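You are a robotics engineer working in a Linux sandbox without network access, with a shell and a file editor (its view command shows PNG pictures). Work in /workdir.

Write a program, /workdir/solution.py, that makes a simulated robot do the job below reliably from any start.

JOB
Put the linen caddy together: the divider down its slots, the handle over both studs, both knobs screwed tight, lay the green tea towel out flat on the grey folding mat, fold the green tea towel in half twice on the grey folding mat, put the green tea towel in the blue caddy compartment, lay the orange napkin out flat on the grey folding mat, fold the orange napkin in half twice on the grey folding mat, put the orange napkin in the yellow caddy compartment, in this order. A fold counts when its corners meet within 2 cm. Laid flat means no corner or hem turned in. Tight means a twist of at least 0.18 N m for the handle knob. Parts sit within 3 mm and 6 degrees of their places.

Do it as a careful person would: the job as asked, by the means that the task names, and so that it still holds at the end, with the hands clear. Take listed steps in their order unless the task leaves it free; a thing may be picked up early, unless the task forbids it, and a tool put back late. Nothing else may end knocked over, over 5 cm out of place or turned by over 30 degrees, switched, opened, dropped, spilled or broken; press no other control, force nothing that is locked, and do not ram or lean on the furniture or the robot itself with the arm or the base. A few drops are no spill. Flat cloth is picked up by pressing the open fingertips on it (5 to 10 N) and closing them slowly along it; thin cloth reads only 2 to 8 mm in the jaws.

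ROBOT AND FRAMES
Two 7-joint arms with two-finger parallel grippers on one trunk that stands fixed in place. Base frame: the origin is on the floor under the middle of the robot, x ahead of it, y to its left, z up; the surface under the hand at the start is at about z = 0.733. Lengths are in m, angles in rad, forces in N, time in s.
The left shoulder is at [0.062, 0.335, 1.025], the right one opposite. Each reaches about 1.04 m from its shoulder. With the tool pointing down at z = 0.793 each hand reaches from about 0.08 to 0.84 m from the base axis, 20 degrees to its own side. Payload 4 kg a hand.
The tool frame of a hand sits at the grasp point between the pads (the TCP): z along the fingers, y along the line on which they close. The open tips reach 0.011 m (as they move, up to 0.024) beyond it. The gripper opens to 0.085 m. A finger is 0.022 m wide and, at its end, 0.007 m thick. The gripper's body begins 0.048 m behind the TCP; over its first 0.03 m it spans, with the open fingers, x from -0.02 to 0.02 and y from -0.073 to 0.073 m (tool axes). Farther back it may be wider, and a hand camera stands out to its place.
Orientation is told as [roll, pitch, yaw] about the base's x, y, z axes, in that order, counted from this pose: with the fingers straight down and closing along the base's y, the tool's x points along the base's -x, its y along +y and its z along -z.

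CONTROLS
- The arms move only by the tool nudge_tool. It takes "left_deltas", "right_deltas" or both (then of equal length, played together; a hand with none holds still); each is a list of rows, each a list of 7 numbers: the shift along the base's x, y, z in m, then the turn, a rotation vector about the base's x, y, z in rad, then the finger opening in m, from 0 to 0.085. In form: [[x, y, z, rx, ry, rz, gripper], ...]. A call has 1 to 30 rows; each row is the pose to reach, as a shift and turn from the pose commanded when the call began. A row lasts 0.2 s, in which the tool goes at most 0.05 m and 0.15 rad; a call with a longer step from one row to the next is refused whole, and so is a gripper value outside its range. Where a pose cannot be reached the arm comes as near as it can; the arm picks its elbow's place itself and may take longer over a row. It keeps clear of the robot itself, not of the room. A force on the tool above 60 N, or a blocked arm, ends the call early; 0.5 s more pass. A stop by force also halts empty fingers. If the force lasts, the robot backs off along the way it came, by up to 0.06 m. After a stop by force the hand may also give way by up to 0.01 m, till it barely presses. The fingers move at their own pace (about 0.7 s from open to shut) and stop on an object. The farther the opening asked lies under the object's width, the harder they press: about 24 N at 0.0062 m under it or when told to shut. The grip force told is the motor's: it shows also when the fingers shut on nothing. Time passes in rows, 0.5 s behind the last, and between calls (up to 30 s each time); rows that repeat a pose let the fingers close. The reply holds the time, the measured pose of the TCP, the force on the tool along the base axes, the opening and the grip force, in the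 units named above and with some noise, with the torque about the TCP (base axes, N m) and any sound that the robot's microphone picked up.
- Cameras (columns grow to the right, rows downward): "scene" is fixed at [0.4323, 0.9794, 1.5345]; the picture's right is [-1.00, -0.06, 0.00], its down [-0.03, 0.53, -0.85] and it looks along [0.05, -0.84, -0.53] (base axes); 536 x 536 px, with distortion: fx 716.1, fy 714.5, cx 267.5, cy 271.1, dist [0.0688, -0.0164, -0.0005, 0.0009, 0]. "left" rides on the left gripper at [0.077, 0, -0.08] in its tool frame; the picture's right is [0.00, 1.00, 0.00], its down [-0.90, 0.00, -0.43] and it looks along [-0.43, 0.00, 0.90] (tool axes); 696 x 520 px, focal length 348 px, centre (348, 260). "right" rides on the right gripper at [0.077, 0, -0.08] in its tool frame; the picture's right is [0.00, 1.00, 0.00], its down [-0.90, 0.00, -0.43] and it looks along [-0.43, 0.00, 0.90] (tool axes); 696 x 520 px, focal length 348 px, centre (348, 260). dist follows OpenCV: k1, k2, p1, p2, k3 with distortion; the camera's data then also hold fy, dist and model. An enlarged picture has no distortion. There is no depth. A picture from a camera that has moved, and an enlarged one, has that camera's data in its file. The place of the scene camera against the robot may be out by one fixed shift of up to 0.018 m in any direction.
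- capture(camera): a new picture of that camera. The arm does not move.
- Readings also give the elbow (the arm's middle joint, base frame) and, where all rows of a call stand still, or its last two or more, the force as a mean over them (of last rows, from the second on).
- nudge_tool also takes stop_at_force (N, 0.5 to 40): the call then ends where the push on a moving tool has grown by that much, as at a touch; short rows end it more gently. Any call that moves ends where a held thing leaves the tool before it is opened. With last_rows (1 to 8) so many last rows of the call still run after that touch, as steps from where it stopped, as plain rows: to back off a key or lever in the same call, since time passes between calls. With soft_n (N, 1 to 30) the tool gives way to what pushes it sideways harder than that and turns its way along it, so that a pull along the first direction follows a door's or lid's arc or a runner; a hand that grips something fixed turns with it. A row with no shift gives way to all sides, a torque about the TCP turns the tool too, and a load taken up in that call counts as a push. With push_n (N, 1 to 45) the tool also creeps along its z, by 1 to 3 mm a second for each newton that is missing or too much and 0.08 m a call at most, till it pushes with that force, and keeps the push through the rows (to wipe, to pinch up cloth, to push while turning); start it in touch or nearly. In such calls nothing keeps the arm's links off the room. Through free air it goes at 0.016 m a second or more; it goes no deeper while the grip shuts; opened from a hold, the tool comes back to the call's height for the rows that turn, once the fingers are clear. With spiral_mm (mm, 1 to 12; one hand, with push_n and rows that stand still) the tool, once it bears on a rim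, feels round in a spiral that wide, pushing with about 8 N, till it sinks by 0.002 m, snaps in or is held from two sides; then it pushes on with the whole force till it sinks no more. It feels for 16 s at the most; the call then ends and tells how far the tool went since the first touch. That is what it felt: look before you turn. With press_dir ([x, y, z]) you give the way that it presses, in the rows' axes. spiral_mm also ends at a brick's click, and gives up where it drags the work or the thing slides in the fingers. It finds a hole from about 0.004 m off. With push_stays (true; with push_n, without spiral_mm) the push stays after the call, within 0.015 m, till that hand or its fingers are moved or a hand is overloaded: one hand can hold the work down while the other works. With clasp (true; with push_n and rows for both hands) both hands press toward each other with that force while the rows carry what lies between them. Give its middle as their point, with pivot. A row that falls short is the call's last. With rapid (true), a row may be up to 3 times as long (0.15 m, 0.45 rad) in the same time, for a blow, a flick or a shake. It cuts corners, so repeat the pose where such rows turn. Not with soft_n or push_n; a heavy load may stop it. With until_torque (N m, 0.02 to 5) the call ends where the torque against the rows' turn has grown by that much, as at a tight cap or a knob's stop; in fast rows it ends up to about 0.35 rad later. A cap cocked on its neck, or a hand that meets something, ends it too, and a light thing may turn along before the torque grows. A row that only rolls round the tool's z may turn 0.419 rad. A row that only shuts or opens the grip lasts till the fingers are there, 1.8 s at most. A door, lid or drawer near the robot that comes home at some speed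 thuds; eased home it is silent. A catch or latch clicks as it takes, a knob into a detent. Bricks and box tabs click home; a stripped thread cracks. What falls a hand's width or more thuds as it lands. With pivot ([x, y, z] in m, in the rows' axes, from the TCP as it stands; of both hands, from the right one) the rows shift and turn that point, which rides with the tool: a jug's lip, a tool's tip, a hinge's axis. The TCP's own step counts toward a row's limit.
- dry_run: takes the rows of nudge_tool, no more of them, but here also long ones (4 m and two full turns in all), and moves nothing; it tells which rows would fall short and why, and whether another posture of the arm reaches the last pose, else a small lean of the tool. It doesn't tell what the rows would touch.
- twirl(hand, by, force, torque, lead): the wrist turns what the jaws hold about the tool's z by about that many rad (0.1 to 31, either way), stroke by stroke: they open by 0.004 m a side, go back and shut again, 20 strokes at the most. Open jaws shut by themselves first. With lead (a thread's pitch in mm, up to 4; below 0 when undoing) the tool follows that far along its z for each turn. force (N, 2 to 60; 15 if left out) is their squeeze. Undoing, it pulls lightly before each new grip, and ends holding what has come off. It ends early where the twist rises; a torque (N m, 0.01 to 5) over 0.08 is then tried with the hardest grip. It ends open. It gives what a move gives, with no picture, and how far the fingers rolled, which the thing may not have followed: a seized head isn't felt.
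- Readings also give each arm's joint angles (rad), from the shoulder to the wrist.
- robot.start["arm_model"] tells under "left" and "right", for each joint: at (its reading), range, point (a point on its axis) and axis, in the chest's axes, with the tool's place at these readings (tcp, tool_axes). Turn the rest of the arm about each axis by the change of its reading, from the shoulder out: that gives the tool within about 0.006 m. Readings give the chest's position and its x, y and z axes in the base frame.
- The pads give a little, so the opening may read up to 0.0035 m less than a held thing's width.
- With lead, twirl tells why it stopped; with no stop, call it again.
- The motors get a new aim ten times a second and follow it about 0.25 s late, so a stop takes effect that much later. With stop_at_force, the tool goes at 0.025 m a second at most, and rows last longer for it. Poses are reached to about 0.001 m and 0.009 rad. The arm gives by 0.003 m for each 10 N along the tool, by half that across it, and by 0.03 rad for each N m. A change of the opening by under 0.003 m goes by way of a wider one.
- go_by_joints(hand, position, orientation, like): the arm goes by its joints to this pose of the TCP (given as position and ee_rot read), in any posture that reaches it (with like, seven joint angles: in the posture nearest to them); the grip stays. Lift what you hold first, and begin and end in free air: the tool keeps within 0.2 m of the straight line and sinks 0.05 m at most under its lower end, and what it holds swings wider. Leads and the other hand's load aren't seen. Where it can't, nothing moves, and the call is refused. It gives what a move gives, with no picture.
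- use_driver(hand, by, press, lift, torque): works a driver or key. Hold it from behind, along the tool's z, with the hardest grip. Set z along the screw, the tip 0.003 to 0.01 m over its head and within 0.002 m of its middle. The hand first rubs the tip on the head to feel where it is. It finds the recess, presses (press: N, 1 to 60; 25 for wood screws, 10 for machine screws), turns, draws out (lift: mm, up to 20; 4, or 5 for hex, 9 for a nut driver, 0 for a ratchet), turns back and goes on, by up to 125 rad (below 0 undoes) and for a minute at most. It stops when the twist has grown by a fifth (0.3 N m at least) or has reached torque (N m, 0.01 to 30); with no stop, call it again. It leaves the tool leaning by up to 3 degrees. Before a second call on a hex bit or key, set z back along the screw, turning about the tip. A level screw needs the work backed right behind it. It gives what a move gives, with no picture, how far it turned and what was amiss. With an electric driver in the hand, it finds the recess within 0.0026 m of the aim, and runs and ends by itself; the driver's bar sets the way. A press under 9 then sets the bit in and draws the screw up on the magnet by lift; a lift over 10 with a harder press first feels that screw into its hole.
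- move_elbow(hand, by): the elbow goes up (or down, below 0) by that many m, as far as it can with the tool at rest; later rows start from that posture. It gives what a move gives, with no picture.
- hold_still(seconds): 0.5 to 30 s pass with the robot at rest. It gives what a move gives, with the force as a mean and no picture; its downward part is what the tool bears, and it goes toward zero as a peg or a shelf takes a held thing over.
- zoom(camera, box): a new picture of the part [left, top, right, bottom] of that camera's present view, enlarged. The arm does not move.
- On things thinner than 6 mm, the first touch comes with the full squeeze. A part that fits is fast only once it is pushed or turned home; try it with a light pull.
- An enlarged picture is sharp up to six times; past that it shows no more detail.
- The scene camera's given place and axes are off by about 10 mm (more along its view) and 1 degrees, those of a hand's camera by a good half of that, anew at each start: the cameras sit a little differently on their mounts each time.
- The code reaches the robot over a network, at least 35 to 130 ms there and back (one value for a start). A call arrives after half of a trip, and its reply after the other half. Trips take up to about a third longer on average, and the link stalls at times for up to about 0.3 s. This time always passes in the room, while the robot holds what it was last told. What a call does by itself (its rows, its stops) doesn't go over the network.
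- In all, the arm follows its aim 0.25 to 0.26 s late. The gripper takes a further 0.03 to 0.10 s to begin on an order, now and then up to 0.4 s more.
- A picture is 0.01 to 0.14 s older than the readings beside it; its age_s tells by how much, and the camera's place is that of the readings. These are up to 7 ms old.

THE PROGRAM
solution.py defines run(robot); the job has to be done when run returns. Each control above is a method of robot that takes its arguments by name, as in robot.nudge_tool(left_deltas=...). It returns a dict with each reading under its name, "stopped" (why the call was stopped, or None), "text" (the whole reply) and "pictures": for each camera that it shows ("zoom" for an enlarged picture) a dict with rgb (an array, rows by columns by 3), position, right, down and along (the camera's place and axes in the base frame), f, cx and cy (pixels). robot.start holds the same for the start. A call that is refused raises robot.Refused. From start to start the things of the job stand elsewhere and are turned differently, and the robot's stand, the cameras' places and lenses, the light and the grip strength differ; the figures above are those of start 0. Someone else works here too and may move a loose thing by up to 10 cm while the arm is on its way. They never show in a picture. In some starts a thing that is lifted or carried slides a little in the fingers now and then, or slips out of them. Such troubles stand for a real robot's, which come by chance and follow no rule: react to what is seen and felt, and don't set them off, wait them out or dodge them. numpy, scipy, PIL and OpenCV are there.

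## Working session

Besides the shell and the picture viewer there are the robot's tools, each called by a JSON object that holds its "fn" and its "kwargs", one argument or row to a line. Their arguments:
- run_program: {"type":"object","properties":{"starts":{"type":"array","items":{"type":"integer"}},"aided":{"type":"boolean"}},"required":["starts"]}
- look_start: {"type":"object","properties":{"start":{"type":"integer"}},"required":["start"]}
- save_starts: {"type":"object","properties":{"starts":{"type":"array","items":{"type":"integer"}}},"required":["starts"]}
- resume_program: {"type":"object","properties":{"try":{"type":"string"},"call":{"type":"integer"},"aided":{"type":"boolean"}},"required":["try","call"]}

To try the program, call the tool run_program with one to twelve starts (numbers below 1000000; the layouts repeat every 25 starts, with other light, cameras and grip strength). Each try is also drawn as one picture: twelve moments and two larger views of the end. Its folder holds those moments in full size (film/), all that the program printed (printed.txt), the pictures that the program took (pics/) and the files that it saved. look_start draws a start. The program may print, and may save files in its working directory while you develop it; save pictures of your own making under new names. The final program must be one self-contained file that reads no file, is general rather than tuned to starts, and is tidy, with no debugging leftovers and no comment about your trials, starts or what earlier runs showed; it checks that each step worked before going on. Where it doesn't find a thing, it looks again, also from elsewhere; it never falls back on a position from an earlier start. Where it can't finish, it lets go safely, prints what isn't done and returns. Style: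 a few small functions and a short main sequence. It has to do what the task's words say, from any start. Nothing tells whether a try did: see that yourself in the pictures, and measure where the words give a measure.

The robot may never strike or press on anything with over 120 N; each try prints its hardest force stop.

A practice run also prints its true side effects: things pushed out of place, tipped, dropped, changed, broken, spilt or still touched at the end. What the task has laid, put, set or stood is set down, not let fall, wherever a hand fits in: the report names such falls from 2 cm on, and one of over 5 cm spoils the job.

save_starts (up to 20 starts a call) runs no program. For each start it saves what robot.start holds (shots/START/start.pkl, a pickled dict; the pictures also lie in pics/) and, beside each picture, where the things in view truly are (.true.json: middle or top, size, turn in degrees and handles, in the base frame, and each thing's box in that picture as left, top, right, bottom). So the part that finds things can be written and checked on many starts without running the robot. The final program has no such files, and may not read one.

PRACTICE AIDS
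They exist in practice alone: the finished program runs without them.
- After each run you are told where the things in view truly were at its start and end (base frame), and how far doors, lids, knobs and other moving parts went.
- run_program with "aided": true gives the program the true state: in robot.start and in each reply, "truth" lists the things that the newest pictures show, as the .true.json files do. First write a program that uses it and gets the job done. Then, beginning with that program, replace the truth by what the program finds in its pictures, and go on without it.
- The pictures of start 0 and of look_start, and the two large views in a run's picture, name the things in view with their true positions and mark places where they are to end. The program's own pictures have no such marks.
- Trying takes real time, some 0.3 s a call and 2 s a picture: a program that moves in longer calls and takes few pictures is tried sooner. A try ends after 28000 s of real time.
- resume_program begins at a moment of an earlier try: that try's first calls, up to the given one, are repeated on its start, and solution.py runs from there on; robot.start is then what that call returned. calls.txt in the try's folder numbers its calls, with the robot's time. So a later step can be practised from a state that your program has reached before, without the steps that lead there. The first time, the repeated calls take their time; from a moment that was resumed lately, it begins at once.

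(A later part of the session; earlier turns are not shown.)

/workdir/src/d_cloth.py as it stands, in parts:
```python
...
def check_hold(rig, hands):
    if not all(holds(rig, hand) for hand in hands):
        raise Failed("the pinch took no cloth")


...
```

{"fn": "run_program", "kwargs": {
  "starts": [151,152,154,155,160,161,164,166,168,171,172,173],
  "aided": true
}}

```text
start 151: the program ran to its end; ended at 1795 s after 717 calls; force stops 0; side effects: none; picture: runs/124_start151/film.png
truly, at the start (base frame, m): caddy divider middle [0.493, -0.099, 0.761], turned -91.0 degrees; caddy handle middle [0.757, -0.306, 0.741], turned -20.0 degrees; handle knob middle [0.567, -0.368, 0.744], turned -116.0 degrees; handle knob middle [0.688, -0.186, 0.744], turned 131.0 degrees; green tea towel middle [0.49, 0.17, 0.748], its own corners [[0.483, 0.249, 0.731], [0.437, 0.199, 0.742], [0.561, 0.04, 0.734], [0.613, 0.138, 0.731]], 28% lying open; grey folding mat top [0.65, -0.185, 0.733], turned -90.0 degrees; blue caddy compartment top [0.529, -0.545, 0.736], turned -90.0 degrees; orange napkin middle [0.811, 0.152, 0.746], its own corners [[0.842, 0.184, 0.731], [0.9, 0.121, 0.731], [0.824, 0.076, 0.731], [0.718, 0.269, 0.731]], 35% lying open; yellow caddy compartment top [0.772, -0.545, 0.736], turned -90.0 degrees; linen caddy middle [0.64, -0.545, 0.805], turned -90.0 degrees; fountain tower middle [0.59, 0.378, 0.797], turned -90.0 degrees
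truly, at the end (base frame, m): caddy divider middle [0.664, -0.543, 0.764], turned -91.0 degrees; caddy handle middle [0.664, -0.545, 0.858], turned -91.0 degrees; handle knob middle [0.666, -0.427, 0.877], turned -76.0 degrees; handle knob middle [0.662, -0.661, 0.877], turned 174.0 degrees; green tea towel middle [0.525, -0.564, 0.74], its own corners [[0.429, -0.496, 0.738], [0.424, -0.496, 0.741], [0.421, -0.499, 0.748], [0.426, -0.497, 0.737]], 25% lying open; grey folding mat top [0.65, -0.185, 0.733], turned -90.0 degrees; blue caddy compartment top [0.533, -0.542, 0.736], turned -91.0 degrees; orange napkin middle [0.798, -0.561, 0.74], its own corners [[0.72, -0.484, 0.739], [0.723, -0.492, 0.739], [0.728, -0.488, 0.748], [0.719, -0.508, 0.74]], 26% lying open; yellow caddy compartment top [0.776, -0.546, 0.736], turned -91.0 degrees; linen caddy middle [0.644, -0.544, 0.805], turned -91.0 degrees; small tier middle [0.475, 0.393, 0.743], turned -90.0 degrees

start 152: the program ran to its end; ended at 2526 s after 1129 calls; force stops 0; side effects: none; picture: runs/124_start152/film.png
truly, at the start (base frame, m): caddy divider middle [0.679, -0.308, 0.761], turned 57.0 degrees; caddy handle middle [0.465, -0.231, 0.741], turned -172.0 degrees; handle knob middle [0.453, -0.333, 0.744], turned 157.0 degrees; handle knob middle [0.592, -0.119, 0.744], turned 13.0 degrees; green tea towel middle [0.382, 0.197, 0.746], its own corners [[0.362, 0.276, 0.731], [0.37, 0.191, 0.731], [0.481, 0.104, 0.731], [0.528, 0.169, 0.732]], 28% lying open; grey folding mat top [0.55, -0.185, 0.733], turned -90.0 degrees; blue caddy compartment top [0.429, -0.545, 0.736], turned -90.0 degrees; orange napkin middle [0.668, 0.143, 0.747], its own corners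 [[0.712, 0.17, 0.73], [0.757, 0.099, 0.731], [0.667, 0.044, 0.731], [0.588, 0.252, 0.731]], 27% lying open; yellow caddy compartment top [0.672, -0.545, 0.736], turned -90.0 degrees; linen caddy middle [0.54, -0.545, 0.805], turned -90.0 degrees; fountain tower middle [0.49, 0.378, 0.797], turned -90.0 degrees
truly, at the end (base frame, m): caddy handle middle [0.557, -0.546, 0.858], turned -90.0 degrees; handle knob middle [0.557, -0.429, 0.877], turned -164.0 degrees; handle knob middle [0.558, -0.663, 0.877], turned 47.0 degrees; green tea towel middle [0.417, -0.57, 0.74], its own corners [[0.314, -0.51, 0.751], [0.316, -0.507, 0.737], [0.315, -0.504, 0.738], [0.328, -0.519, 0.741]], 26% lying open; grey folding mat top [0.55, -0.185, 0.733], turned -90.0 degrees; orange napkin middle [0.523, -0.155, 0.734], its own corners [[0.364, -0.306, 0.734], [0.371, 0.004, 0.735], [0.681, -0.006, 0.734], [0.675, -0.316, 0.737]], 99% lying open; yellow caddy compartment top [0.669, -0.546, 0.736], turned -90.0 degrees

start 154: the program ran to its end; ended at 2032 s after 817 calls; force stops 0; side effects: none; picture: runs/124_start154/film.png
truly, at the start (base frame, m): caddy divider middle [0.607, -0.256, 0.761], turned 86.0 degrees; caddy handle middle [0.525, -0.2, 0.741], turned -83.0 degrees; handle knob middle [0.325, -0.332, 0.744], turned -94.0 degrees; handle knob middle [0.415, -0.331, 0.744], turned 4.0 degrees; green tea towel middle [0.407, 0.102, 0.747], its own corners [[0.407, 0.204, 0.731], [0.355, 0.132, 0.732], [0.487, -0.01, 0.734], [0.545, 0.071, 0.732]], 29% lying open; grey folding mat top [0.55, -0.185, 0.733], turned -90.0 degrees; blue caddy compartment top [0.428, -0.545, 0.736], turned -90.0 degrees; orange napkin middle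 [0.68, 0.177, 0.747], its own corners [[0.723, 0.195, 0.731], [0.762, 0.116, 0.742], [0.735, 0.135, 0.746], [0.6, 0.294, 0.731]], 30% lying open; yellow caddy compartment top [0.671, -0.545, 0.736], turned -90.0 degrees; linen caddy middle [0.54, -0.545, 0.805], turned -90.0 degrees
truly, at the end (base frame, m): caddy divider middle [0.562, -0.544, 0.764], turned 89.0 degrees; caddy handle middle [0.563, -0.542, 0.858], turned -91.0 degrees; handle knob middle [0.564, -0.426, 0.877], turned -63.0 degrees; handle knob middle [0.56, -0.66, 0.877], turned 38.0 degrees; green tea towel middle [0.426, -0.566, 0.74], its own corners [[0.326, -0.5, 0.739], [0.326, -0.496, 0.741], [0.325, -0.499, 0.742], [0.327, -0.503, 0.737]], 26% lying open; grey folding mat top [0.55, -0.185, 0.733], turned -90.0 degrees; blue caddy compartment top [0.43, -0.541, 0.736], turned -91.0 degrees; orange napkin middle [0.694, -0.566, 0.739], its own corners [[0.62, -0.496, 0.738], [0.619, -0.496, 0.739], [0.614, -0.499, 0.739], [0.615, -0.498, 0.737]], 26% lying open; yellow caddy compartment top [0.673, -0.545, 0.736], turned -91.0 degrees; linen caddy middle [0.542, -0.543, 0.805], turned -91.0 degrees; fountain tower middle [0.49, 0.378, 0.797], turned -90.0 degrees; small tier middle [0.375, 0.393, 0.743], turned -90.0 degrees

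start 155: the program ran to its end; ended at 2507 s after 1073 calls; force stops 0; side effects: none; picture: runs/124_start155/film.png
truly, at the start (base frame, m): caddy divider middle [0.449, -0.08, 0.761], turned 27.0 degrees; caddy handle middle [0.47, -0.252, 0.741], turned 169.0 degrees; handle knob middle [0.662, -0.28, 0.744], turned 158.0 degrees; handle knob middle [0.444, -0.18, 0.744], turned 81.0 degrees; green tea towel middle [0.416, 0.168, 0.745], its own corners [[0.386, 0.25, 0.731], [0.356, 0.183, 0.732], [0.512, 0.089, 0.731], [0.562, 0.181, 0.732]], 31% lying open; grey folding mat top [0.55, -0.185, 0.733], turned -90.0 degrees; blue caddy compartment top [0.428, -0.545, 0.736], turned -90.0 degrees; orange napkin middle [0.651, 0.184, 0.747], its own corners [[0.693, 0.212, 0.731], [0.739, 0.15, 0.741], [0.661, 0.104, 0.731], [0.58, 0.3, 0.731]], 27% lying open; yellow caddy compartment top [0.671, -0.545, 0.736], turned -90.0 degrees; linen caddy middle [0.54, -0.545, 0.805], turned -90.0 degrees; fountain tower middle [0.49, 0.378, 0.797], turned -90.0 degrees
truly, at the end (base frame, m): caddy divider middle [0.558, -0.544, 0.764], turned 90.0 degrees; caddy handle middle [0.558, -0.544, 0.858], turned 90.0 degrees; handle knob middle [0.558, -0.427, 0.877], turned -158.0 degrees; handle knob middle [0.558, -0.661, 0.877], turned 118.0 degrees; green tea towel middle [0.419, -0.573, 0.741], its own corners [[0.317, -0.509, 0.74], [0.314, -0.517, 0.747], [0.311, -0.52, 0.748], [0.318, -0.511, 0.737]], 25% lying open; grey folding mat top [0.55, -0.185, 0.733], turned -90.0 degrees; blue caddy compartment top [0.427, -0.544, 0.736], turned -90.0 degrees; orange napkin middle [0.606, -0.159, 0.737], its own corners [[0.684, -0.079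, 0.734], [0.682, -0.076, 0.735], [0.676, -0.078, 0.736], [0.539, -0.164, 0.748]], 26% lying open; linen caddy middle [0.538, -0.544, 0.805], turned -90.0 degrees

start 160: the program ran to its end; ended at 2695 s after 1174 calls; force stops 0; side effects: none; picture: runs/124_start160/film.png
truly, at the start (base frame, m): caddy divider middle [0.669, -0.222, 0.761], turned -98.0 degrees; caddy handle middle [0.351, -0.268, 0.741], turned 26.0 degrees; handle knob middle [0.547, -0.177, 0.744], turned -60.0 degrees; handle knob middle [0.58, -0.323, 0.744], turned 107.0 degrees; green tea towel middle [0.354, 0.13, 0.749], its own corners [[0.335, 0.211, 0.731], [0.299, 0.15, 0.731], [0.44, 0.029, 0.734], [0.48, 0.099, 0.732]], 25% lying open; grey folding mat top [0.5, -0.185, 0.733], turned -90.0 degrees; blue caddy compartment top [0.379, -0.545, 0.736], turned -90.0 degrees; orange napkin middle [0.65, 0.161, 0.745], its own corners [[0.683, 0.185, 0.73], [0.725, 0.114, 0.736], [0.726, 0.14, 0.743], [0.56, 0.262, 0.731]], 28% lying open; yellow caddy compartment top [0.622, -0.545, 0.736], turned -90.0 degrees; linen caddy middle [0.49, -0.545, 0.805], turned -90.0 degrees; fountain tower middle [0.44, 0.378, 0.797], turned -90.0 degrees
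truly, at the end (base frame, m): caddy handle middle [0.507, -0.546, 0.858], turned 89.0 degrees; handle knob middle [0.506, -0.663, 0.877], turned -24.0 degrees; handle knob middle [0.509, -0.429, 0.877], turned 118.0 degrees; green tea towel middle [0.596, -0.164, 0.738], its own corners [[0.651, -0.057, 0.743], [0.652, -0.061, 0.736], [0.656, -0.063, 0.737], [0.646, -0.058, 0.737]], 26% lying open; grey folding mat top [0.5, -0.185, 0.733], turned -90.0 degrees; blue caddy compartment top [0.376, -0.545, 0.736], turned -91.0 degrees; orange napkin middle [0.72, 0.189, 0.746], its own corners [[0.718, 0.201, 0.731], [0.767, 0.127, 0.738], [0.785, 0.227, 0.732], [0.607, 0.222, 0.731]], 18% lying open; linen caddy middle [0.488, -0.546, 0.805], turned -91.0 degrees

start 161: the program ran to its end; ended at 1664 s after 616 calls; force stops 0; side effects: none; picture: runs/124_start161/film.png
truly, at the start (base frame, m): caddy divider middle [0.327, -0.205, 0.761], turned 87.0 degrees; caddy handle middle [0.584, -0.221, 0.741], turned 6.0 degrees; handle knob middle [0.362, -0.456, 0.744], turned 138.0 degrees; handle knob middle [0.505, -0.376, 0.744], turned 36.0 degrees; green tea towel middle [0.294, 0.028, 0.747], its own corners [[0.287, 0.117, 0.731], [0.251, 0.057, 0.733], [0.389, -0.057, 0.734], [0.313, 0.005, 0.781]], 26% lying open; grey folding mat top [0.5, -0.285, 0.733], turned -90.0 degrees; blue caddy compartment top [0.379, -0.645, 0.736], turned -90.0 degrees; orange napkin middle [0.58, 0.085, 0.746], its own corners [[0.623, 0.096, 0.732], [0.668, 0.047, 0.734], [0.582, -0.028, 0.731], [0.518, 0.2, 0.732]], 31% lying open; yellow caddy compartment top [0.622, -0.645, 0.736], turned -90.0 degrees; linen caddy middle [0.49, -0.645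, 0.805], turned -90.0 degrees; fountain tower middle [0.44, 0.278, 0.797], turned -90.0 degrees; fountain auger middle [0.535, 0.298, 0.819], turned -90.0 degrees; small tier middle [0.325, 0.293, 0.743], turned -90.0 degrees
truly, at the end (base frame, m): caddy divider middle [0.514, -0.641, 0.764], turned 90.0 degrees; caddy handle middle [0.515, -0.64, 0.858], turned 90.0 degrees; handle knob middle [0.514, -0.523, 0.877], turned 171.0 degrees; handle knob middle [0.515, -0.757, 0.877], turned 84.0 degrees; green tea towel middle [0.377, -0.661, 0.74], its own corners [[0.273, -0.601, 0.747], [0.276, -0.597, 0.737], [0.276, -0.595, 0.738], [0.273, -0.598, 0.739]], 26% lying open; grey folding mat top [0.5, -0.285, 0.733], turned -90.0 degrees; blue caddy compartment top [0.383, -0.641, 0.736], turned -90.0 degrees; orange napkin middle [0.647, -0.659, 0.739], its own corners [[0.571, -0.591, 0.737], [0.57, -0.586, 0.739], [0.568, -0.593, 0.739], [0.572, -0.592, 0.74]], 26% lying open; yellow caddy compartment top [0.626, -0.64, 0.736], turned -90.0 degrees; linen caddy middle [0.495, -0.64, 0.805], turned -90.0 degrees; small tier middle [0.325, 0.293, 0.743], turned -90.0 degrees

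start 164: the program ran to its end; ended at 2491 s after 1076 calls; force stops 0; side effects: caddy knob on the floor; picture: runs/124_start164/film.png
truly, at the start (base frame, m): caddy divider middle [0.68, -0.203, 0.761], turned -95.0 degrees; caddy handle middle [0.779, -0.227, 0.741], turned -72.0 degrees; handle knob middle [0.623, -0.313, 0.744], turned -109.0 degrees; handle knob middle [0.589, -0.129, 0.744], turned -112.0 degrees; green tea towel middle [0.423, 0.126, 0.75], its own corners [[0.414, 0.213, 0.731], [0.364, 0.159, 0.735], [0.47, 0.002, 0.734], [0.512, 0.018, 0.735]], 27% lying open; grey folding mat top [0.6, -0.185, 0.733], turned -90.0 degrees; blue caddy compartment top [0.479, -0.545, 0.736], turned -90.0 degrees; orange napkin middle [0.67, 0.173, 0.746], its own corners [[0.711, 0.19, 0.731], [0.754, 0.126, 0.735], [0.648, 0.075, 0.731], [0.623, 0.299, 0.731]], 32% lying open; yellow caddy compartment top [0.722, -0.545, 0.736], turned -90.0 degrees; linen caddy middle [0.59, -0.545, 0.805], turned -90.0 degrees; fountain tower middle [0.54, 0.378, 0.797], turned -90.0 degrees; fountain auger middle [0.635, 0.398, 0.819], turned -90.0 degrees; small tier middle [0.425, 0.393, 0.743], turned -90.0 degrees; peg stand middle [0.635, 0.398, 0.741], turned -90.0 degrees
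truly, at the end (base frame, m): caddy divider middle [0.61, -0.546, 0.764], turned -90.0 degrees; caddy handle middle [0.611, -0.546, 0.858], turned -90.0 degrees; handle knob middle [0.609, -0.662, 0.883], turned -108.0 degrees; green tea towel middle [0.469, -0.568, 0.74], its own corners [[0.37, -0.496, 0.739], [0.37, -0.5, 0.746], [0.367, -0.5, 0.749], [0.372, -0.502, 0.737]], 26% lying open; grey folding mat top [0.6, -0.185, 0.733], turned -90.0 degrees; blue caddy compartment top [0.478, -0.544, 0.736], turned -90.0 degrees; orange napkin middle [0.62, -0.148, 0.737], its own corners [[0.685, -0.066, 0.738], [0.671, -0.067, 0.745], [0.678, -0.067, 0.74], [0.684, -0.064, 0.742]], 26% lying open; yellow caddy compartment top [0.721, -0.546, 0.736], turned -90.0 degrees; linen caddy middle [0.59, -0.545, 0.805], turned -90.0 degrees; fountain tower middle [0.54, 0.378, 0.797], turned -90.0 degrees

start 166: the program ran to its end; ended at 2463 s after 1010 calls; force stops 0; side effects: none; picture: runs/124_start166/film.png
truly, at the start (base frame, m): caddy divider middle [0.647, -0.26, 0.761], turned -91.0 degrees; caddy handle middle [0.597, -0.21, 0.741], turned 93.0 degrees; handle knob middle [0.383, -0.275, 0.744], turned -29.0 degrees; handle knob middle [0.722, -0.366, 0.744], turned 50.0 degrees; green tea towel middle [0.365, 0.133, 0.748], its own corners [[0.332, 0.211, 0.731], [0.309, 0.149, 0.733], [0.473, 0.052, 0.734], [0.484, 0.158, 0.732]], 28% lying open; grey folding mat top [0.55, -0.185, 0.733], turned -90.0 degrees; blue caddy compartment top [0.428, -0.545, 0.736], turned -90.0 degrees; orange napkin middle [0.638, 0.189, 0.745], its own corners [[0.686, 0.21, 0.731], [0.728, 0.14, 0.731], [0.559, 0.098, 0.731], [0.583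, 0.314, 0.731]], 37% lying open; yellow caddy compartment top [0.671, -0.545, 0.736], turned -90.0 degrees; linen caddy middle [0.54, -0.545, 0.805], turned -90.0 degrees; fountain tower middle [0.49, 0.378, 0.797], turned -90.0 degrees; small tier middle [0.375, 0.393, 0.743], turned -90.0 degrees
truly, at the end (base frame, m): caddy divider middle [0.56, -0.543, 0.764], turned -91.0 degrees; caddy handle middle [0.559, -0.544, 0.858], turned 89.0 degrees; handle knob middle [0.557, -0.66, 0.877], turned 12.0 degrees; handle knob middle [0.562, -0.426, 0.877], turned 90.0 degrees; green tea towel middle [0.422, -0.57, 0.741], its own corners [[0.316, -0.512, 0.744], [0.321, -0.51, 0.737], [0.321, -0.504, 0.737], [0.317, -0.515, 0.742]], 26% lying open; grey folding mat top [0.55, -0.185, 0.733], turned -90.0 degrees; blue caddy compartment top [0.428, -0.541, 0.736], turned -91.0 degrees; orange napkin middle [0.604, -0.14, 0.736], its own corners [[0.61, -0.009, 0.743], [0.68, -0.259, 0.747], [0.454, -0.273, 0.734], [0.529, 0.008, 0.752]], 70% lying open; yellow caddy compartment top [0.671, -0.546, 0.736], turned -91.0 degrees; linen caddy middle [0.539, -0.543, 0.805], turned -91.0 degrees; fountain auger middle [0.585, 0.397, 0.819], turned -90.0 degrees; fountain tower middle [0.49, 0.378, 0.797], turned -90.0 degrees

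start 168: the program ran to its end; ended at 2621 s after 1135 calls; force stops 0; side effects: none; picture: runs/124_start168/film.png
truly, at the start (base frame, m): caddy divider middle [0.667, -0.311, 0.761], turned 86.0 degrees; caddy handle middle [0.563, -0.224, 0.741], turned -112.0 degrees; handle knob middle [0.515, -0.396, 0.744], turned 141.0 degrees; handle knob middle [0.457, -0.306, 0.744], turned 106.0 degrees; green tea towel middle [0.394, 0.093, 0.746], its own corners [[0.374, 0.182, 0.731], [0.339, 0.116, 0.732], [0.481, 0.004, 0.731], [0.53, 0.047, 0.731]], 29% lying open; grey folding mat top [0.55, -0.235, 0.733], turned -90.0 degrees; blue caddy compartment top [0.428, -0.595, 0.736], turned -90.0 degrees; orange napkin middle [0.637, 0.137, 0.749], its own corners [[0.676, 0.165, 0.73], [0.726, 0.102, 0.731], [0.64, 0.072, 0.731], [0.557, 0.252, 0.731]], 31% lying open; yellow caddy compartment top [0.671, -0.595, 0.736], turned -90.0 degrees; fountain tower middle [0.49, 0.328, 0.797], turned -90.0 degrees; linen caddy middle [0.54, -0.595, 0.805], turned -90.0 degrees; small tier middle [0.375, 0.343, 0.743], turned -90.0 degrees
truly, at the end (base frame, m): caddy divider middle [0.563, -0.596, 0.764], turned 90.0 degrees; caddy handle middle [0.564, -0.595, 0.858], turned -90.0 degrees; handle knob middle [0.563, -0.479, 0.877], turned 15.0 degrees; handle knob middle [0.564, -0.713, 0.877], turned 144.0 degrees; green tea towel middle [0.421, -0.619, 0.74], its own corners [[0.319, -0.552, 0.746], [0.33, -0.565, 0.738], [0.318, -0.558, 0.737], [0.322, -0.558, 0.748]], 26% lying open; grey folding mat top [0.55, -0.235, 0.733], turned -90.0 degrees; blue caddy compartment top [0.432, -0.596, 0.736], turned -90.0 degrees; orange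 napkin middle [0.639, -0.235, 0.745], its own corners [[0.625, -0.075, 0.734], [0.571, -0.207, 0.734], [0.596, -0.361, 0.734], [0.544, -0.144, 0.734]], 36% lying open; yellow caddy compartment top [0.675, -0.595, 0.736], turned -90.0 degrees; linen caddy middle [0.543, -0.596, 0.805], turned -90.0 degrees

start 171: the program ran to its end; ended at 2353 s after 993 calls; force stops 0; side effects: none; picture: runs/124_start171/film.png
truly, at the start (base frame, m): caddy divider middle [0.484, -0.187, 0.761], turned 9.0 degrees; caddy handle middle [0.74, -0.166, 0.741], turned 76.0 degrees; handle knob middle [0.588, -0.248, 0.744], turned -137.0 degrees; handle knob middle [0.436, -0.278, 0.744], turned -172.0 degrees; green tea towel middle [0.399, 0.137, 0.748], its own corners [[0.362, 0.23, 0.731], [0.333, 0.165, 0.734], [0.513, 0.088, 0.731], [0.512, 0.115, 0.739]], 26% lying open; grey folding mat top [0.55, -0.185, 0.733], turned -90.0 degrees; blue caddy compartment top [0.429, -0.545, 0.736], turned -90.0 degrees; orange napkin middle [0.658, 0.179, 0.746], its own corners [[0.687, 0.203, 0.731], [0.738, 0.143, 0.735], [0.728, 0.145, 0.735], [0.561, 0.268, 0.731]], 28% lying open; yellow caddy compartment top [0.672, -0.545, 0.736], turned -90.0 degrees; fountain tower middle [0.49, 0.378, 0.797], turned -90.0 degrees; fountain auger middle [0.585, 0.398, 0.819], turned -90.0 degrees; linen caddy middle [0.54, -0.545, 0.805], turned -90.0 degrees; peg stand middle [0.585, 0.398, 0.741], turned -90.0 degrees; small tier middle [0.375, 0.393, 0.743], turned -90.0 degrees
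truly, at the end (base frame, m): caddy divider middle [0.558, -0.546, 0.764], turned 90.0 degrees; caddy handle middle [0.558, -0.547, 0.858], turned 90.0 degrees; handle knob middle [0.557, -0.663, 0.877], turned -105.0 degrees; handle knob middle [0.558, -0.429, 0.877], turned -127.0 degrees; green tea towel middle [0.419, -0.567, 0.74], its own corners [[0.316, -0.502, 0.737], [0.319, -0.5, 0.746], [0.32, -0.496, 0.74], [0.315, -0.502, 0.738]], 26% lying open; grey folding mat top [0.55, -0.185, 0.733], turned -90.0 degrees; blue caddy compartment top [0.426, -0.546, 0.736], turned -90.0 degrees; orange napkin middle [0.522, -0.157, 0.735], its own corners [[0.364, -0.007, 0.734], [0.674, -0.005, 0.734], [0.681, -0.311, 0.734], [0.406, -0.285, 0.734]], 97% lying open; yellow caddy compartment top [0.669, -0.547, 0.736], turned -90.0 degrees; linen caddy middle [0.538, -0.546, 0.805], turned -90.0 degrees; fountain auger middle [0.585, 0.398, 0.819], turned -90.0 degrees; fountain tower middle [0.49, 0.378, 0.797], turned -90.0 degrees

start 172: the program ran to its end; ended at 1775 s after 706 calls; force stops 0; side effects: none; picture: runs/124_start172/film.png
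truly, at the start (base frame, m): caddy divider middle [0.539, -0.191, 0.761], turned 31.0 degrees; caddy handle middle [0.452, -0.327, 0.741], turned 162.0 degrees; handle knob middle [0.396, -0.172, 0.744], turned 145.0 degrees; handle knob middle [0.504, -0.031, 0.744], turned 61.0 degrees; green tea towel middle [0.417, 0.125, 0.746], its own corners [[0.396, 0.211, 0.731], [0.358, 0.143, 0.733], [0.507, 0.035, 0.734], [0.529, 0.118, 0.732]], 28% lying open; grey folding mat top [0.55, -0.185, 0.733], turned -90.0 degrees; blue caddy compartment top [0.429, -0.545, 0.736], turned -90.0 degrees; orange napkin middle [0.675, 0.166, 0.747], its own corners [[0.712, 0.183, 0.731], [0.766, 0.112, 0.75], [0.638, 0.123, 0.732], [0.638, 0.308, 0.731]], 36% lying open; yellow caddy compartment top [0.672, -0.545, 0.736], turned -90.0 degrees; linen caddy middle [0.54, -0.545, 0.805], turned -90.0 degrees; fountain tower middle [0.49, 0.378, 0.797], turned -90.0 degrees; fountain auger middle [0.585, 0.398, 0.819], turned -90.0 degrees
truly, at the end (base frame, m): caddy divider middle [0.559, -0.545, 0.764], turned 90.0 degrees; caddy handle middle [0.559, -0.544, 0.858], turned 90.0 degrees; handle knob middle [0.559, -0.661, 0.877], turned 167.0 degrees; handle knob middle [0.559, -0.427, 0.877], turned 112.0 degrees; green tea towel middle [0.42, -0.569, 0.74], its own corners [[0.318, -0.506, 0.737], [0.32, -0.507, 0.75], [0.317, -0.504, 0.741], [0.319, -0.504, 0.74]], 25% lying open; grey folding mat top [0.55, -0.185, 0.733], turned -90.0 degrees; blue caddy compartment top [0.428, -0.544, 0.736], turned -90.0 degrees; orange napkin middle [0.691, -0.563, 0.739], its own corners [[0.617, -0.499, 0.739], [0.611, -0.491, 0.737], [0.613, -0.494, 0.737], [0.614, -0.496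, 0.739]], 25% lying open; yellow caddy compartment top [0.671, -0.544, 0.736], turned -90.0 degrees; linen caddy middle [0.539, -0.544, 0.805], turned -90.0 degrees; fountain tower middle [0.49, 0.378, 0.797], turned -90.0 degrees; fountain auger middle [0.585, 0.398, 0.819], turned -90.0 degrees

start 173: the program ran to its end; ended at 2487 s after 1007 calls; force stops 0; side effects: none; picture: runs/124_start173/film.png
truly, at the start (base frame, m): caddy divider middle [0.717, -0.279, 0.761], turned -40.0 degrees; caddy handle middle [0.523, -0.146, 0.741], turned 0.0 degrees; handle knob middle [0.39, -0.251, 0.744], turned 162.0 degrees; handle knob middle [0.559, -0.36, 0.744], turned 133.0 degrees; green tea towel middle [0.427, 0.142, 0.747], its own corners [[0.406, 0.231, 0.731], [0.365, 0.175, 0.731], [0.5, 0.064, 0.731], [0.525, 0.189, 0.732]], 27% lying open; grey folding mat top [0.55, -0.185, 0.733], turned -90.0 degrees; blue caddy compartment top [0.429, -0.545, 0.736], turned -90.0 degrees; orange napkin middle [0.66, 0.178, 0.744], its own corners [[0.7, 0.198, 0.731], [0.745, 0.143, 0.74], [0.664, 0.057, 0.731], [0.586, 0.296, 0.731]], 33% lying open; yellow caddy compartment top [0.672, -0.545, 0.736], turned -90.0 degrees; linen caddy middle [0.54, -0.545, 0.805], turned -90.0 degrees; fountain tower middle [0.49, 0.378, 0.797], turned -90.0 degrees; fountain auger middle [0.585, 0.398, 0.819], turned -90.0 degrees; small tier middle [0.375, 0.393, 0.743], turned -90.0 degrees
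truly, at the end (base frame, m): caddy divider middle [0.568, -0.54, 0.764], turned -90.0 degrees; caddy handle middle [0.567, -0.542, 0.858], turned 90.0 degrees; handle knob middle [0.568, -0.424, 0.877], turned -166.0 degrees; handle knob middle [0.568, -0.658, 0.877], turned 15.0 degrees; green tea towel middle [0.432, -0.566, 0.74], its own corners [[0.337, -0.495, 0.74], [0.332, -0.498, 0.739], [0.332, -0.499, 0.737], [0.332, -0.501, 0.741]], 26% lying open; grey folding mat top [0.55, -0.185, 0.733], turned -90.0 degrees; blue caddy compartment top [0.436, -0.541, 0.736], turned -90.0 degrees; orange napkin middle [0.609, -0.184, 0.744], its own corners [[0.624, -0.248, 0.761], [0.633, -0.08, 0.735], [0.521, -0.028, 0.735], [0.629, -0.251, 0.753]], 36% lying open; yellow caddy compartment top [0.679, -0.54, 0.736], turned -90.0 degrees; linen caddy middle [0.548, -0.541, 0.805], turned -90.0 degrees; fountain tower middle [0.49, 0.378, 0.797], turned -90.0 degrees; fountain auger middle [0.585, 0.398, 0.819], turned -90.0 degrees; auger cap middle [0.58, 0.498, 0.742], turned -90.0 degrees; peg stand middle [0.585, 0.398, 0.741], turned -90.0 degrees
```

```bash
cd /workdir; for d in runs/124_*; do echo; echo "== $d"; cat $d/out.txt | sed 's/, /,/g; s/a move was cut short (stopped in row//g; s/the pinch took no cloth/nopinch/g; s/ hand): the held.../ held/g' ; done
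```

```text
== runs/124_start151
<157 the knob did not go into its place.> ASM 224 742.1

green |0@231 o28 Dr0.0 r2.4 |1@248 o43 Dr2.3 |2@260 o41 l0.1 l2.4 r7.7 t45 |3@290 o57 r2.1 l1.9 t26 |4@312 o96 k6 k3 k18 U13+ k14 U9+ k15 U10+ k15 k19 U12+ k6 |13@378 o96 r2.3 l1.4 t25 |14@402 o99 k6 k0 k-1 k18 U11+ k4 |20@430 o99 FLAT a-2/0/7 b-2/0/2 c-2/8/2 d-4/5/4 l2.3 r2.7 TURN 451 _m3,5 c2.1 OVER |23@474 o26_m12 |24@481 o26_m13 S13 F 484 _m13 ok l11.7 c3.5 IN 515 _m13 
orange |28@517 o35 Dr2.0 |29@529 o34 Dr0.4 r2.5 |30@546 o24 Dr1.6 |31@558 o33 l1.6 r0.0 r1.5 t43 |32@587 o50 r1.4 l1.7 t28 |33@611 o96 k7 k2 k9 k-7 |38@626 o96 FLAT b1/2/4 c-0/0/3 d8/1/9 a-2/13/-1 l2.1 r1.9 TURN 647 _m12,9 c2.4 OVER |41@670 o27_m23 |42@677 o27_m26 S19 F 680 _m26 ok l2.8 c2.4 IN 713 _m24 DONE 1786.4

== runs/124_start152
ASM 179 650.1

green |0@186 o28 Dr2.3 |1@198 o31 Dr0.0 r6.4 |2@215 o37_m57,54 l2.7 r2.3 t33 |3@238 o68 ASIDE l1.9 |4@251 o68 r1.7 l1.7 t37 |5@275 o98 |6@277 o98 r0.1 r2.3 l2.0 t24 |7@304 o99 k6 k2 k38 k10 |12@319 o99 r2.0 l1.8 t27 |13@342 o99 k5 k33 U27+ k17 U12+ k-4 k14 U8+ k8 k3 |21@395 o100 FLAT c3/7/3 d21/15/17 a-1/0/6 b-3/0/1 l2.5 r2.5 TURN 416 _m5,25 c3.1 OVER |24@439 o26_m23 |25@446 o26_m23 S11 F 449 _m23 ok l6.9 c3.6 IN 480 _m20 
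orange |29@486 o22 Dr2.3 |30@498 o22 Dr1.4 |31@510 o29 Dr1.3 |32@522 o31_m35,60 Dr2.0 |33@534 o38 l0.0 l1.9 r10.7 t29 |34@562 o41 Dr1.4 |35@574 o40 l2.2 r0.3 r7.3 t25 |36@602 o85 r0.0 r1.7 l1.7 t29 |37@629 o97 k10 k4 k12 U9- k6 |42@660 o97 r1.7 l0.0 l1.7 t26 |43@690 o98 k-1 k10 k30 U22+ k17 U13+ k11 k3 |50@727 o100 FLAT d1/0/4 c4/0/7 b25/11/16 a0/0/4 l2.0 r2.1 TURN 748 _m2,2 c1.9 OVER |53@771 o27_m25 |54@778 o26_m25 S26 F 781 _m25 NO Dr1.8 <789 the corners of the orange napkin do not meet.> 
orange |56@793 o58 r1.5 l1.6 t24 |57@815 o85 l0.0 l1.5 r1.2 t28 |58@843 o99 k15 U10+ k8 k-1 k21 U12+ k15 U11+ k15 U10+ k19 k12 U7- |67@912 o98 r1.8 l1.1 t30 |68@937 o99 k18 U11+ k18 U11+ k12 k15 U16+ k21 k15 U8+ k14 U9+ k13 k-4 |78@1012 o99 r1.4 l1.6 t30 |79@1034 o91 k0 k2 k15 U10+ k7 k-3 |85@1060 o90 r1.4 l1.7 t29 |86@1082 o90 r1.8 l1.5 t29 |87@1105 o99 k-5 k-2 k17 U14+ k4 k6 TIME

== runs/124_start154
ASM 215 711.9

green |0@220 o29 Dr6.1 |1@232 o50 l2.9 r2.0 t39 |2@256 o57 r2.0 l1.5 t38 |3@281 o99 k-2 |5@291 o99 r1.9 l1.5 t26 |6@313 o100 k18 U13+ k27 k14 U9+ k11 k24 U19+ k1 k7 |14@367 o100 r1.2 l1.7 t26 |15@390 o100 k5 k-0 k4 k26 U20+ k6 |21@418 o100 FLAT a-4/0/5 b-0/0/2 c1/0/5 d-1/6/6 l4.8 r2.2 TURN 439 _m4,2 c2.2 OVER |24@462 o26_m7 |25@469 o25_m6 S6 F 472 _m6 ok l5.0 c3.5 IN 503 _m8 
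orange |29@505 o30 Dr5.0 |30@517 o40 l1.6 r1.9 t29 |31@540 o70 r1.4 l1.4 t29 |32@564 o97 k4 k10 k1 k13 U7+ k9 |38@590 o98 FLAT d-4/0/1 c9/11/6 b-3/0/0 a6/8/8 l1.9 r1.9 TURN 611 _m5,14 c2.3 OVER |41@634 o26_m14 |42@641 o26_m14 S22 F 644 _m14 NO Dr1.4 <652 the corners of the orange napkin do not meet.> 
orange |44@656 o61 l1.3 r2.2 t26 |45@679 o85 r1.9 l2.0 t28 |46@701 o97 k0 k-1 k0 k26 U20+ k7 |52@727 o97 FLAT a2/0/6 b6/0/9 c-2/0/2 d4/3/8 l2.0 r1.8 TURN 748 _m8,4 c2.2 OVER |55@771 o26_m9 |56@778 o26_m8 S15 F 781 _m8 ok l6.3 c9.6 IN 812 _m7 DONE 2015.5

== runs/124_start155
<56  10 (right hand): the hel> <179 the knob is not in the fingers.> ASM 205 682.5

green |0@212 o31 Dr0.1 r2.4 |1@229 o53 ASIDE l9.9 |2@242 o53 r2.3 l1.2 <252  10 (left held3@261 o54 l2.1 r2.7 t20 |4@284 o73 r1.7 l2.4 t26 |5@307 o100 k3 k6 k12 U8+ k7 k27 U21+ k9 |12@346 o99 FLAT a-4/3/1 b5/0/5 c-2/7/3 d-1/7/4 l7.0 r2.6 TURN 367 _m7,6 c2.2 OVER |15@390 o26_m17 |16@397 o26_m18 S18 F 400 _m18 ok l9.7 c4.2 IN 431 _m16 
orange |20@437 o29 Dr0.0 r7.0 <447  3 (right held21@451 o30 Dr3.3 |22@463 o36 l7.0 r8.6 <478 the cloth does not come taut between the hands.> |23@487 o33 Dr1.9 |24@499 o51 l1.7 r1.9 t32 |25@522 o78 l-0.2 l1.4 r1.7 t28 |26@550 o95 k-1 k1 k-14 k13 U8+ k1 |32@586 o96 r1.4 l1.6 t29 |33@608 o98 k0 k21 U13+ k13 k8 k19 U14+ k18 U10+ k3 |41@656 o98 FLAT c1/0/4 b13/6/11 a-0/0/5 d2/2/7 l2.0 r1.9 [OOR 671l 21] TURN 677 _m1,8 c2.3 OVER |44@700 o26_m20 |45@707 o26_m20 S23 F 710 _m20 NO Dr6.0 <718 the corners of the orange napkin do not meet.> 
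orange |47@722 o36 Dr1.9 |48@734 o44 l1.5 r1.5 t31 |49@757 o85 r1.7 l-0.1 l1.9 t28 |50@784 o95 k5 k7 k16 U15+ k11 k13 U8+ k5 |57@821 o96 FLAT b2/0/3 c5/7/2 d15/0/15 a2/7/6 l2.1 r1.9 [OOR 836l 22] TURN 842 _m3,13 c1.5 OVER |60@865 o26 |61@872 o26 S72 F 875  NO Dr7.3 <880  3 (right hand): the held> 
orange |63@884 o26 Dr7.3 |64@896 o58 l2.0 r2.2 t29 |65@919 o87 r1.7 l1.4 t29 |66@943 o97 k5 k11 U4+ k18 k7 k15 U10+ k4 |73@980 o98 r1.0 l-0.2 l1.2 t29 |74@1007 o99 k6 k6 k8 k12 U7+ k2 |80@1033 o98 FLAT b3/1/5 c2/1/5 d-0/0/4 a3/10/5 l6.1 r2.4 TURN 1054 _m6,11 c1.4 OVER TIME

== runs/124_start160
ASM 176 648.6

green |0@181 o25 Dr4.2 |1@193 o43 Dr2.4 |2@205 o47 Dr5.4 |3@217 o48 r2.7 [OOR 224l 36] <224 the arm does not get to the cloth.> |4@232 o46 r4.6 [OOR 239l 36] <239 the arm does not get to the cloth.> |5@246 o46 Dr3.9 |6@258 o42 Dr2.4 |7@270 o38 Dr2.1 |8@282 o32 Dr5.5 |9@294 o49 l1.9 r5.9 t29 |10@317 o82 l1.3 r2.0 t27 |11@341 o99 k15 U12- k4 k15 U10+ k12 k7 |17@372 o100 r1.6 l2.2 t26 |18@396 o99 k1 k5 k7 k27 U21+ k8 |24@422 o100 FLAT a0/0/7 b2/0/6 c-1/4/4 d-1/5/5 l2.4 r7.5 [OOR 438l 45] TURN 443 _m38,38 c2.3 OVER |27@466 o27_m41 |28@473 o27_m42 S32 F 476 _m42 NO Dr5.8 <484 the corners of the green tea towel do not meet.> 
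green |30@488 o47 ASIDE l6.4 |31@501 o47 Dr6.6 |32@513 o45 r1.7 l1.7 t39 |33@536 o98 |34@538 o98 l2.3 r1.6 t26 |35@562 o99 k0 k14 U8- k1 k16 U10+ k17 U9+ k18 |42@605 o100 r2.5 l1.9 t26 |43@629 o99 k20 U12+ k16 U8+ k5 k7 k23 U19+ k23 U14+ k23 k2 |52@688 o100 r1.6 l2.2 t26 |53@710 o100 k5 k16 U9+ k5 k5 k22 U19+ k18 U10+ k17 U10+ k19 |62@769 o100 r2.0 l2.0 t27 |63@792 o99 k7 k5 k26 U23+ k5 k2 |69@828 o99 r1.7 l7.1 <837  3 (left held|70@846 o43 Dr0.0 r4.7 |71@863 o36 r2.0 l2.3 t23 |72@885 o89 r2.1 l1.3 t25 <898  19 (left held73@909 o29 Dr5.3 |74@921 o35 r7.9 l1.4 <930  3 (right held75@940 o58 l6.4 r2.0 t42 |76@966 o72 r1.5 l1.8 t38 |77@990 o98 |78@992 o98 l2.1 r2.5 t26 |79@1016 o99 k16 U10+ k4 k4 k23 U19+ k32 k5 |86@1053 o98 r2.1 l2.2 t27 |87@1075 o99 k10 U5+ k8 k29 U24+ k8 k12 U7+ k9 k22 U18+ k8 |96@1134 o99 FLAT c2/7/4 d-1/5/8 a1/9/5 b3/0/7 l4.6 r5.9 [OOR 1150l 45] TURN 1155 _m4,9 c2.2 OVER TIME

== runs/124_start161
ASM 174 669.0

green [OOR 180r 26] |0@181 o26 Dr5.5 |1@193 o43 Dr2.7 |2@205 o47 l1.8 r3.7 t39 |3@228 o39 ASIDE l2.1 |4@241 o39 r2.2 l1.7 t43 |5@268 o44 Dr3.2 |6@280 o38 l2.8 r9.1 t20 |7@303 o79 r2.2 l1.6 t26 |8@325 o100 k-1 k15 U13+ k8 k16 U8+ k5 k5 |15@362 o99 FLAT c-2/0/5 d-3/4/5 a-2/1/5 b-0/0/3 l2.2 r2.2 TURN 384 _m2,7 c2.6 OVER |18@407 o26_m11 |19@414 o26_m10 S10 F 417 _m10 ok l9.5 c4.2 IN 448 _m11 
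orange |23@450 o22 Dr1.6 |24@462 o41 r2.2 l1.6 t30 |25@484 o48_m51,39 r1.4 l1.8 t30 |26@506 o98 k0 k-2 k5 k11 U8- |31@527 o98 FLAT b1/4/3 c-0/3/3 d-1/1/3 a4/0/7 l1.9 r6.2 TURN 548 _m5,5 c1.8 OVER |34@571 o26_m14 |35@578 o27_m15 S13 F 581 _m15 ok l4.9 c7.2 IN 612 _m7 DONE 1657.2

== runs/124_start164
ASMFAIL a knob does not get tight

green |1@187 o27 Dr7.6 |2@199 o37 l2.0 r4.7 t40 |3@222 o80 ASIDE l1.9 |4@235 o80 r2.5 l2.3 t20 [OOR 254r 19] |5@258 o91 r2.1 l2.4 t26 |6@283 o100 k1 k2 k-4 k29 U21+ k5 |12@311 o100 FLAT a-4/1/6 b3/0/5 c-3/4/2 d-1/4/5 l2.6 r2.5 TURN 332 _m5,13 c2.4 OVER |15@355 o26_m13 |16@362 o26_m13 S10 F 365 _m13 ok l3.0 c3.6 IN 396 _m13 
orange |20@400 o29 Dr6.7 |21@412 o38 l1.6 r4.5 t21 |22@435 o71 l0.2 l1.9 r0.0 r0.0 <454 nopinch.> |23@461 o69 l2.2 [OOR 467r 22] [OOR 469r 24] <469 the arm does not get to the cloth.> [OOR 473r 21] |24@476 o69 l1.8 [OOR 482r 21] r1.5 t28 |25@499 o98 k2 k-6 k9 k13 U8+ k27 |31@525 o98 r1.7 l1.8 t29 |32@549 o99 k32 U24+ k11 k19 U12+ k10 k16 U12+ k6 k11 U6- |40@608 o98 FLAT b4/4/7 a8/10/4 d2/3/3 c-0/3/4 l6.0 r2.1 TURN 629 _m6,6 c1.8 OVER |43@652 o26_m9 |44@659 o27_m9 S15 F 662 _m9 ok l2.8 c4.2 IN 693 _m8 DONE 1671.5
r6.8 <698  3 (right held2.0 
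orange |48@710 o38 r1.9 l1.9 t28 |49@732 o69 r1.5 l1.8 t29 |50@754 o99 k9 k6 k11 U7- k17 U12+ k18 U12+ k19 |57@797 o99 r2.3 l1.7 t31 |58@820 o90 k4 k4 k7 k7 |63@835 o90 r1.5 l8.1 <844  4 (left held|64@853 o49 l0.0 l1.7 r2.1 t34 |65@881 o53 Dr1.2 |66@893 o37 l0.0 l1.9 r8.4 t30 |67@921 o30 Dr2.0 |68@933 o50 l2.0 r8.0 <943  4 (right held69@953 o55 Dr1.9 |70@965 o44 r2.0 l1.5 t20 |71@987 o77 l1.5 r1.5 t28 |72@1010 o98 k5 k-1 k22 U13+ k5 k7 |78@1036 o98 FLAT d-1/7/-0 c3/0/4 b16/0/16 a6/0/11 l1.9 r6.7 TURN 1057 _m2,13 c1.9 OVER TIME

== runs/124_start166
ASM 170 654.3

green |0@177 o28 Dr0.0 <182  1 (right held1@186 o27 Dr1.9 |2@198 o40 Dr8.3 |3@210 o37 l2.1 r0.0 r7.3 t35 |4@238 o39 Dr1.5 <244  3 (right held5@252 o23 Dr2.1 |6@264 o33 Dr2.4 |7@276 o37 l1.7 r7.4 t37 |8@300 o42 r1.9 l1.6 t47 |9@325 o52 ASIDE l2.1 |10@338 o53 r2.0 l8.0 t24 |11@362 o96 k17 U9+ k10 k16 U10+ k7 k7 k6 |18@407 o95 r2.2 l1.8 t26 |19@430 o98 k-3 k1 k6 k5 |24@445 o98 FLAT c3/0/6 d-4/7/0 a1/0/6 b0/0/4 l2.6 r2.6 TURN 466 _m3,10 c2.4 OVER |27@489 o26_m16 |28@496 o26_m16 S14 F 499 _m16 ok l7.9 c3.9 IN 530 _m13 
orange |32@536 o35 Dr2.3 |33@548 o44 l0.2 l1.1 r0.0 r2.6 t20 |34@581 o77 l1.0 [OOR 587r 21] r1.4 t30 |35@604 o88 r1.6 l1.9 t29 <617  15 (left held36@626 o62 l6.5 r2.3 t28 |37@650 o74 r2.0 l6.2 <659  4 (left held|38@668 o57 Dr2.4 |39@680 o37 l1.8 r2.6 t25 |40@704 o68 r7.7 l1.7 t28 |41@726 o66 r5.3 l1.6 t21 |42@752 o87 r1.7 l1.3 t30 |43@775 o97 k-3 k-2 k7 k14 U9+ k2 |49@811 o99 r1.4 l1.7 t28 |50@833 o97 k1 k11 U7+ k10 k38 k14 U9+ k7 |57@870 o97 r0.8 l0.1 l2.1 t30 |58@897 o25 Dr2.0 |59@909 o36 Dr3.1 |60@921 o30 Dr4.0 |61@933 o30 Dr2.2 |62@945 o32 Dr1.4 |63@957 o42 l0.0 l1.4 r1.5 t23 |64@985 o72 l0.1 l2.3 r2.3 [OOR 1000l arm31] t26 TIME

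== runs/124_start168
<94 the handle is not in the fingers.> ASM 204 724.9

green |0@211 o29 Dr1.3 |1@223 o35 l2.3 r0.0 r0.2 <237 nopinch.> |2@244 o34 Dr6.8 |3@256 o42 l2.4 r2.8 t29 |4@279 o50 r3.3 l1.7 t44 |5@305 o48 r1.6 l2.3 t37 |6@327 o96 |7@329 o96 l2.6 r2.1 t26 |8@352 o98 k1 k3 k-2 k21 U16+ k22 U16+ k12 |15@389 o99 r1.8 l2.0 t26 |16@411 o98 k15 U12+ k18 k-1 k17 U13+ k6 k11 U7+ k9 |24@465 o99 r1.6 l2.4 t25 |25@488 o99 k4 k1 k4 k34 U26+ k14 U12+ k19 |32@525 o99 r1.5 l0.3 <534  1 (left held|33@541 o97 k-2 k19 U12+ k22 k5 k20 U16+ k22 U16+ k22 |41@594 o99 r2.7 l1.7 t25 |42@617 o100 k21 U19+ k7 k6 k24 U21+ k8 k11 U5+ k8 |50@668 o99 FLAT d1/0/7 c3/1/7 b1/2/5 a1/7/7 l2.5 r2.3 TURN 689 _m3,4 c2.3 OVER |53@712 o26_m15 |54@719 o26_m16 S21 F 722 _m16 NO Dr2.0 <730 the corners of the green tea towel do not meet.> 
green |56@734 o56 r2.3 l2.4 t37 |57@759 o99 |58@761 o99 l1.7 r1.8 t27 |59@784 o99 k2 k14 U8+ k12 k21 U14+ k23 k6 |66@821 o100 r1.9 l1.5 t27 |67@843 o100 k2 k28 U20+ k16 U9<867  7 (right held71@871 o96 k2 k8 k3 k6 |76@896 o96 r2.0 l1.7 t26 |77@919 o98 k2 k12 U7- k-1 k20 U13- |82@946 o100 r2.3 l1.7 t26 |83@968 o100 k20 U17+ k18 U10+ k8 k3 k30 U24+ k25 U16+ k17 U10+ k1 k5 |93@1038 o100 FLAT b5/0/7 a-3/2/3 d3/2/12 c-1/5/6 l2.4 r2.4 TURN 1059 _m16,5 c2.5 OVER |96@1082 o26_m17 |97@1089 o26_m18 S14 F 1092 _m18 ok l5.7 c3.6 IN 1123 _m19 
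orange |101@1125 o31 Dr8.7 TIME

== runs/124_start171
<163 the knob is not in the fingers.> ASM 195 682.4

green |0@202 o26 Dr2.8 |1@214 o33 r1.8 l1.8 t25 |2@236 o72 r1.9 l1.2 <246  11 (left held3@255 o47 l1.5 r1.8 t24 <269  22 (left held4@278 o64 ASIDE l1.9 |5@291 o65 ASIDE l1.8 |6@304 o65 l1.5 r1.7 t25 |7@327 o99 k2 k0 k22 U18+ k17 U9+ k8 k8 |14@364 o100 FLAT d-2/0/4 c-3/2/3 b-2/4/3 a2/10/6 l2.5 r2.6 TURN 385 _m5,4 c2.4 OVER |17@408 o25_m15 |18@415 o26_m14 S9 F 418 _m14 ok l4.2 c4.1 IN 449 _m10 
orange |22@453 o17_m51,49 Dr2.1 |23@465 o30 Dr1.6 |24@477 o38 Dr1.6 |25@489 o34 Dr2.1 |26@501 o37 l1.2 r1.9 t25 |27@524 o96 k8 k17 U10+ k4 k4 k15 U11+ k8 |34@561 o98 FLAT a3/6/2 b2/2/6 c2/8/5 d1/4/4 l1.9 r2.0 TURN 582 _m6,5 c2.4 OVER |37@605 o27_m33 |38@612 o26_m33 S37 F 615 _m33 NO Dr0.0 r3.3 <628 the corners of the orange napkin do not meet.> 
orange |40@632 o48 l1.3 r0.6 <643  9 (right held41@653 o58 Dr1.4 |42@665 o41 r6.9 l2.0 t21 |43@687 o63 r1.6 l1.7 t24 |44@709 o94 k2 k11 U11- k9 k3 |49@736 o95 r0.0 r1.6 l1.4 t28 |50@765 o95 k7 k33 U22+ k-15 k19 U11+ k20 U14+ k18 k15 U10+ k5 |59@834 o98 r1.0 l1.6 t29 |60@857 o100 k4 k7 k-7 k3 |65@872 o100 FLAT b2/0/5 a1/2/4 d2/0/7 c4/0/6 l1.9 r1.9 TURN 893 _m7,21 c1.5 OVER |68@916 o27 |69@923 o28 F 923  NO Dr0.2 r2.5 <936 the corners of the orange napkin do not meet.> 
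orange |70@940 o27 Dr2.5 |71@952 o41 r1.9 l1.6 t29 |72@974 o85 r1.4 l1.7 t29 TIME

== runs/124_start172
ASM 185 660.5

green |0@190 o28 Dr2.2 |1@202 o54 ASIDE l2.4 |2@216 o54 r1.8 l1.2 <226  7 (left held|3@235 o68 l3.2 r1.9 t42 |4@260 o76 r2.0 l2.2 t37 |5@283 o97 k-28 |7@293 o98 r2.0 l1.7 t26 |8@315 o99 k6 k11 U8+ k19 k4 k7 |14@341 o99 r1.8 l2.0 t27 |15@366 o99 k12 U9+ k6 k7 k14 U10+ k10 k12 U7+ k8 |23@416 o100 FLAT d-1/2/5 c-4/9/0 b11/2/15 a-0/6/5 l2.7 r2.3 TURN 437 _m7,16 c3.0 OVER |26@460 o26_m14 |27@467 o26_m14 S12 F 470 _m14 ok l2.7 c3.8 IN 501 _m13 
orange |31@505 o19 Dr2.0 |32@517 o27_m41,40 Dr2.5 |33@529 o33 l2.0 r1.2 t26 |34@553 o84 r1.7 l1.8 t27 |35@577 o98 k5 k17 U9+ k9 k12 U13- k11 U8- |41@616 o97 FLAT b-2/6/-3 a2/8/4 d1/0/6 c5/0/6 l2.0 r2.0 [OOR 632l 43] TURN 637 _m5,3 c2.0 OVER |44@660 o27_m14 |45@667 o26_m15 S17 F 670 _m15 ok l5.2 c4.2 IN 701 _m10 DONE 1761.9

== runs/124_start173
<58  12 (right hand): the hel> <102 the divider had fallen.> <159  12 (right hand): the hel> [CADDY 283 [9,5,0] spiral_down] ASM 289 888.8

green |0@291 o27 Dr1.6 |1@303 o46 l2.7 r2.3 t33 |2@326 o57 r2.2 l1.4 t37 |3@349 o98 ASIDE l0.5 |4@362 o98 k7 |6@372 o98 l1.8 r1.5 t26 |7@395 o99 k-3 k6 k5 k12 U8+ k30 |13@428 o99 r2.4 l1.7 t26 |14@452 o99 k25 U19+ k18 U12+ k9 k8 k10 k3 |21@489 o100 FLAT b-0/5/4 a0/1/5 d5/0/9 c3/0/9 l5.1 r2.3 TURN 510 _m7,7 c2.5 OVER |24@533 o26_m8 |25@540 o26_m8 S9 F 543 _m8 ok l3.7 c4.1 IN 574 _m8 
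orange |29@576 o27 Dr2.2 |30@588 o56 r1.5 l1.6 <602 the cloth does not come taut between the hands.> |31@612 o42 Dr2.1 |32@624 o32 r2.1 l-0.3 l1.4 t22 |33@651 o42 l1.6 r0.0 r5.6 t31 |34@682 o57 l1.3 r1.8 t31 |35@705 o65 r0.0 r1.8 l1.3 t29 |36@732 o96 k4 k27 U22+ k27 U19+ k2 k0 k16 U12+ k11 |44@790 o97 FLAT c-1/5/1 b17/17/10 a3/1/5 d-2/3/2 l1.8 r2.1 TURN 811 _m4,20 c2.1 OVER |47@834 o27_m25 |48@841 o27_m25 F 841 _m25 NO Dr0.0 r3.2 <854 the corners of the orange napkin do not meet.> 
orange |49@858 o39 r0.1 r2.0 l1.3 t33 |50@885 o63 r1.8 l1.3 t28 |51@909 o96 k6 k5 k16 U11+ k-3 k19 U13+ k8 |58@946 o95 FLAT d-1/0/4 a5/5/4 b5/0/7 c7/8/9 l5.0 r5.4 TURN 967 _m25,23 c1.5 OVER |61@990 o27 |62@997 o27 F 997  NO Dr2.0 <1005 the corners of the orange napkin do not meet.> 
orange TIME
```

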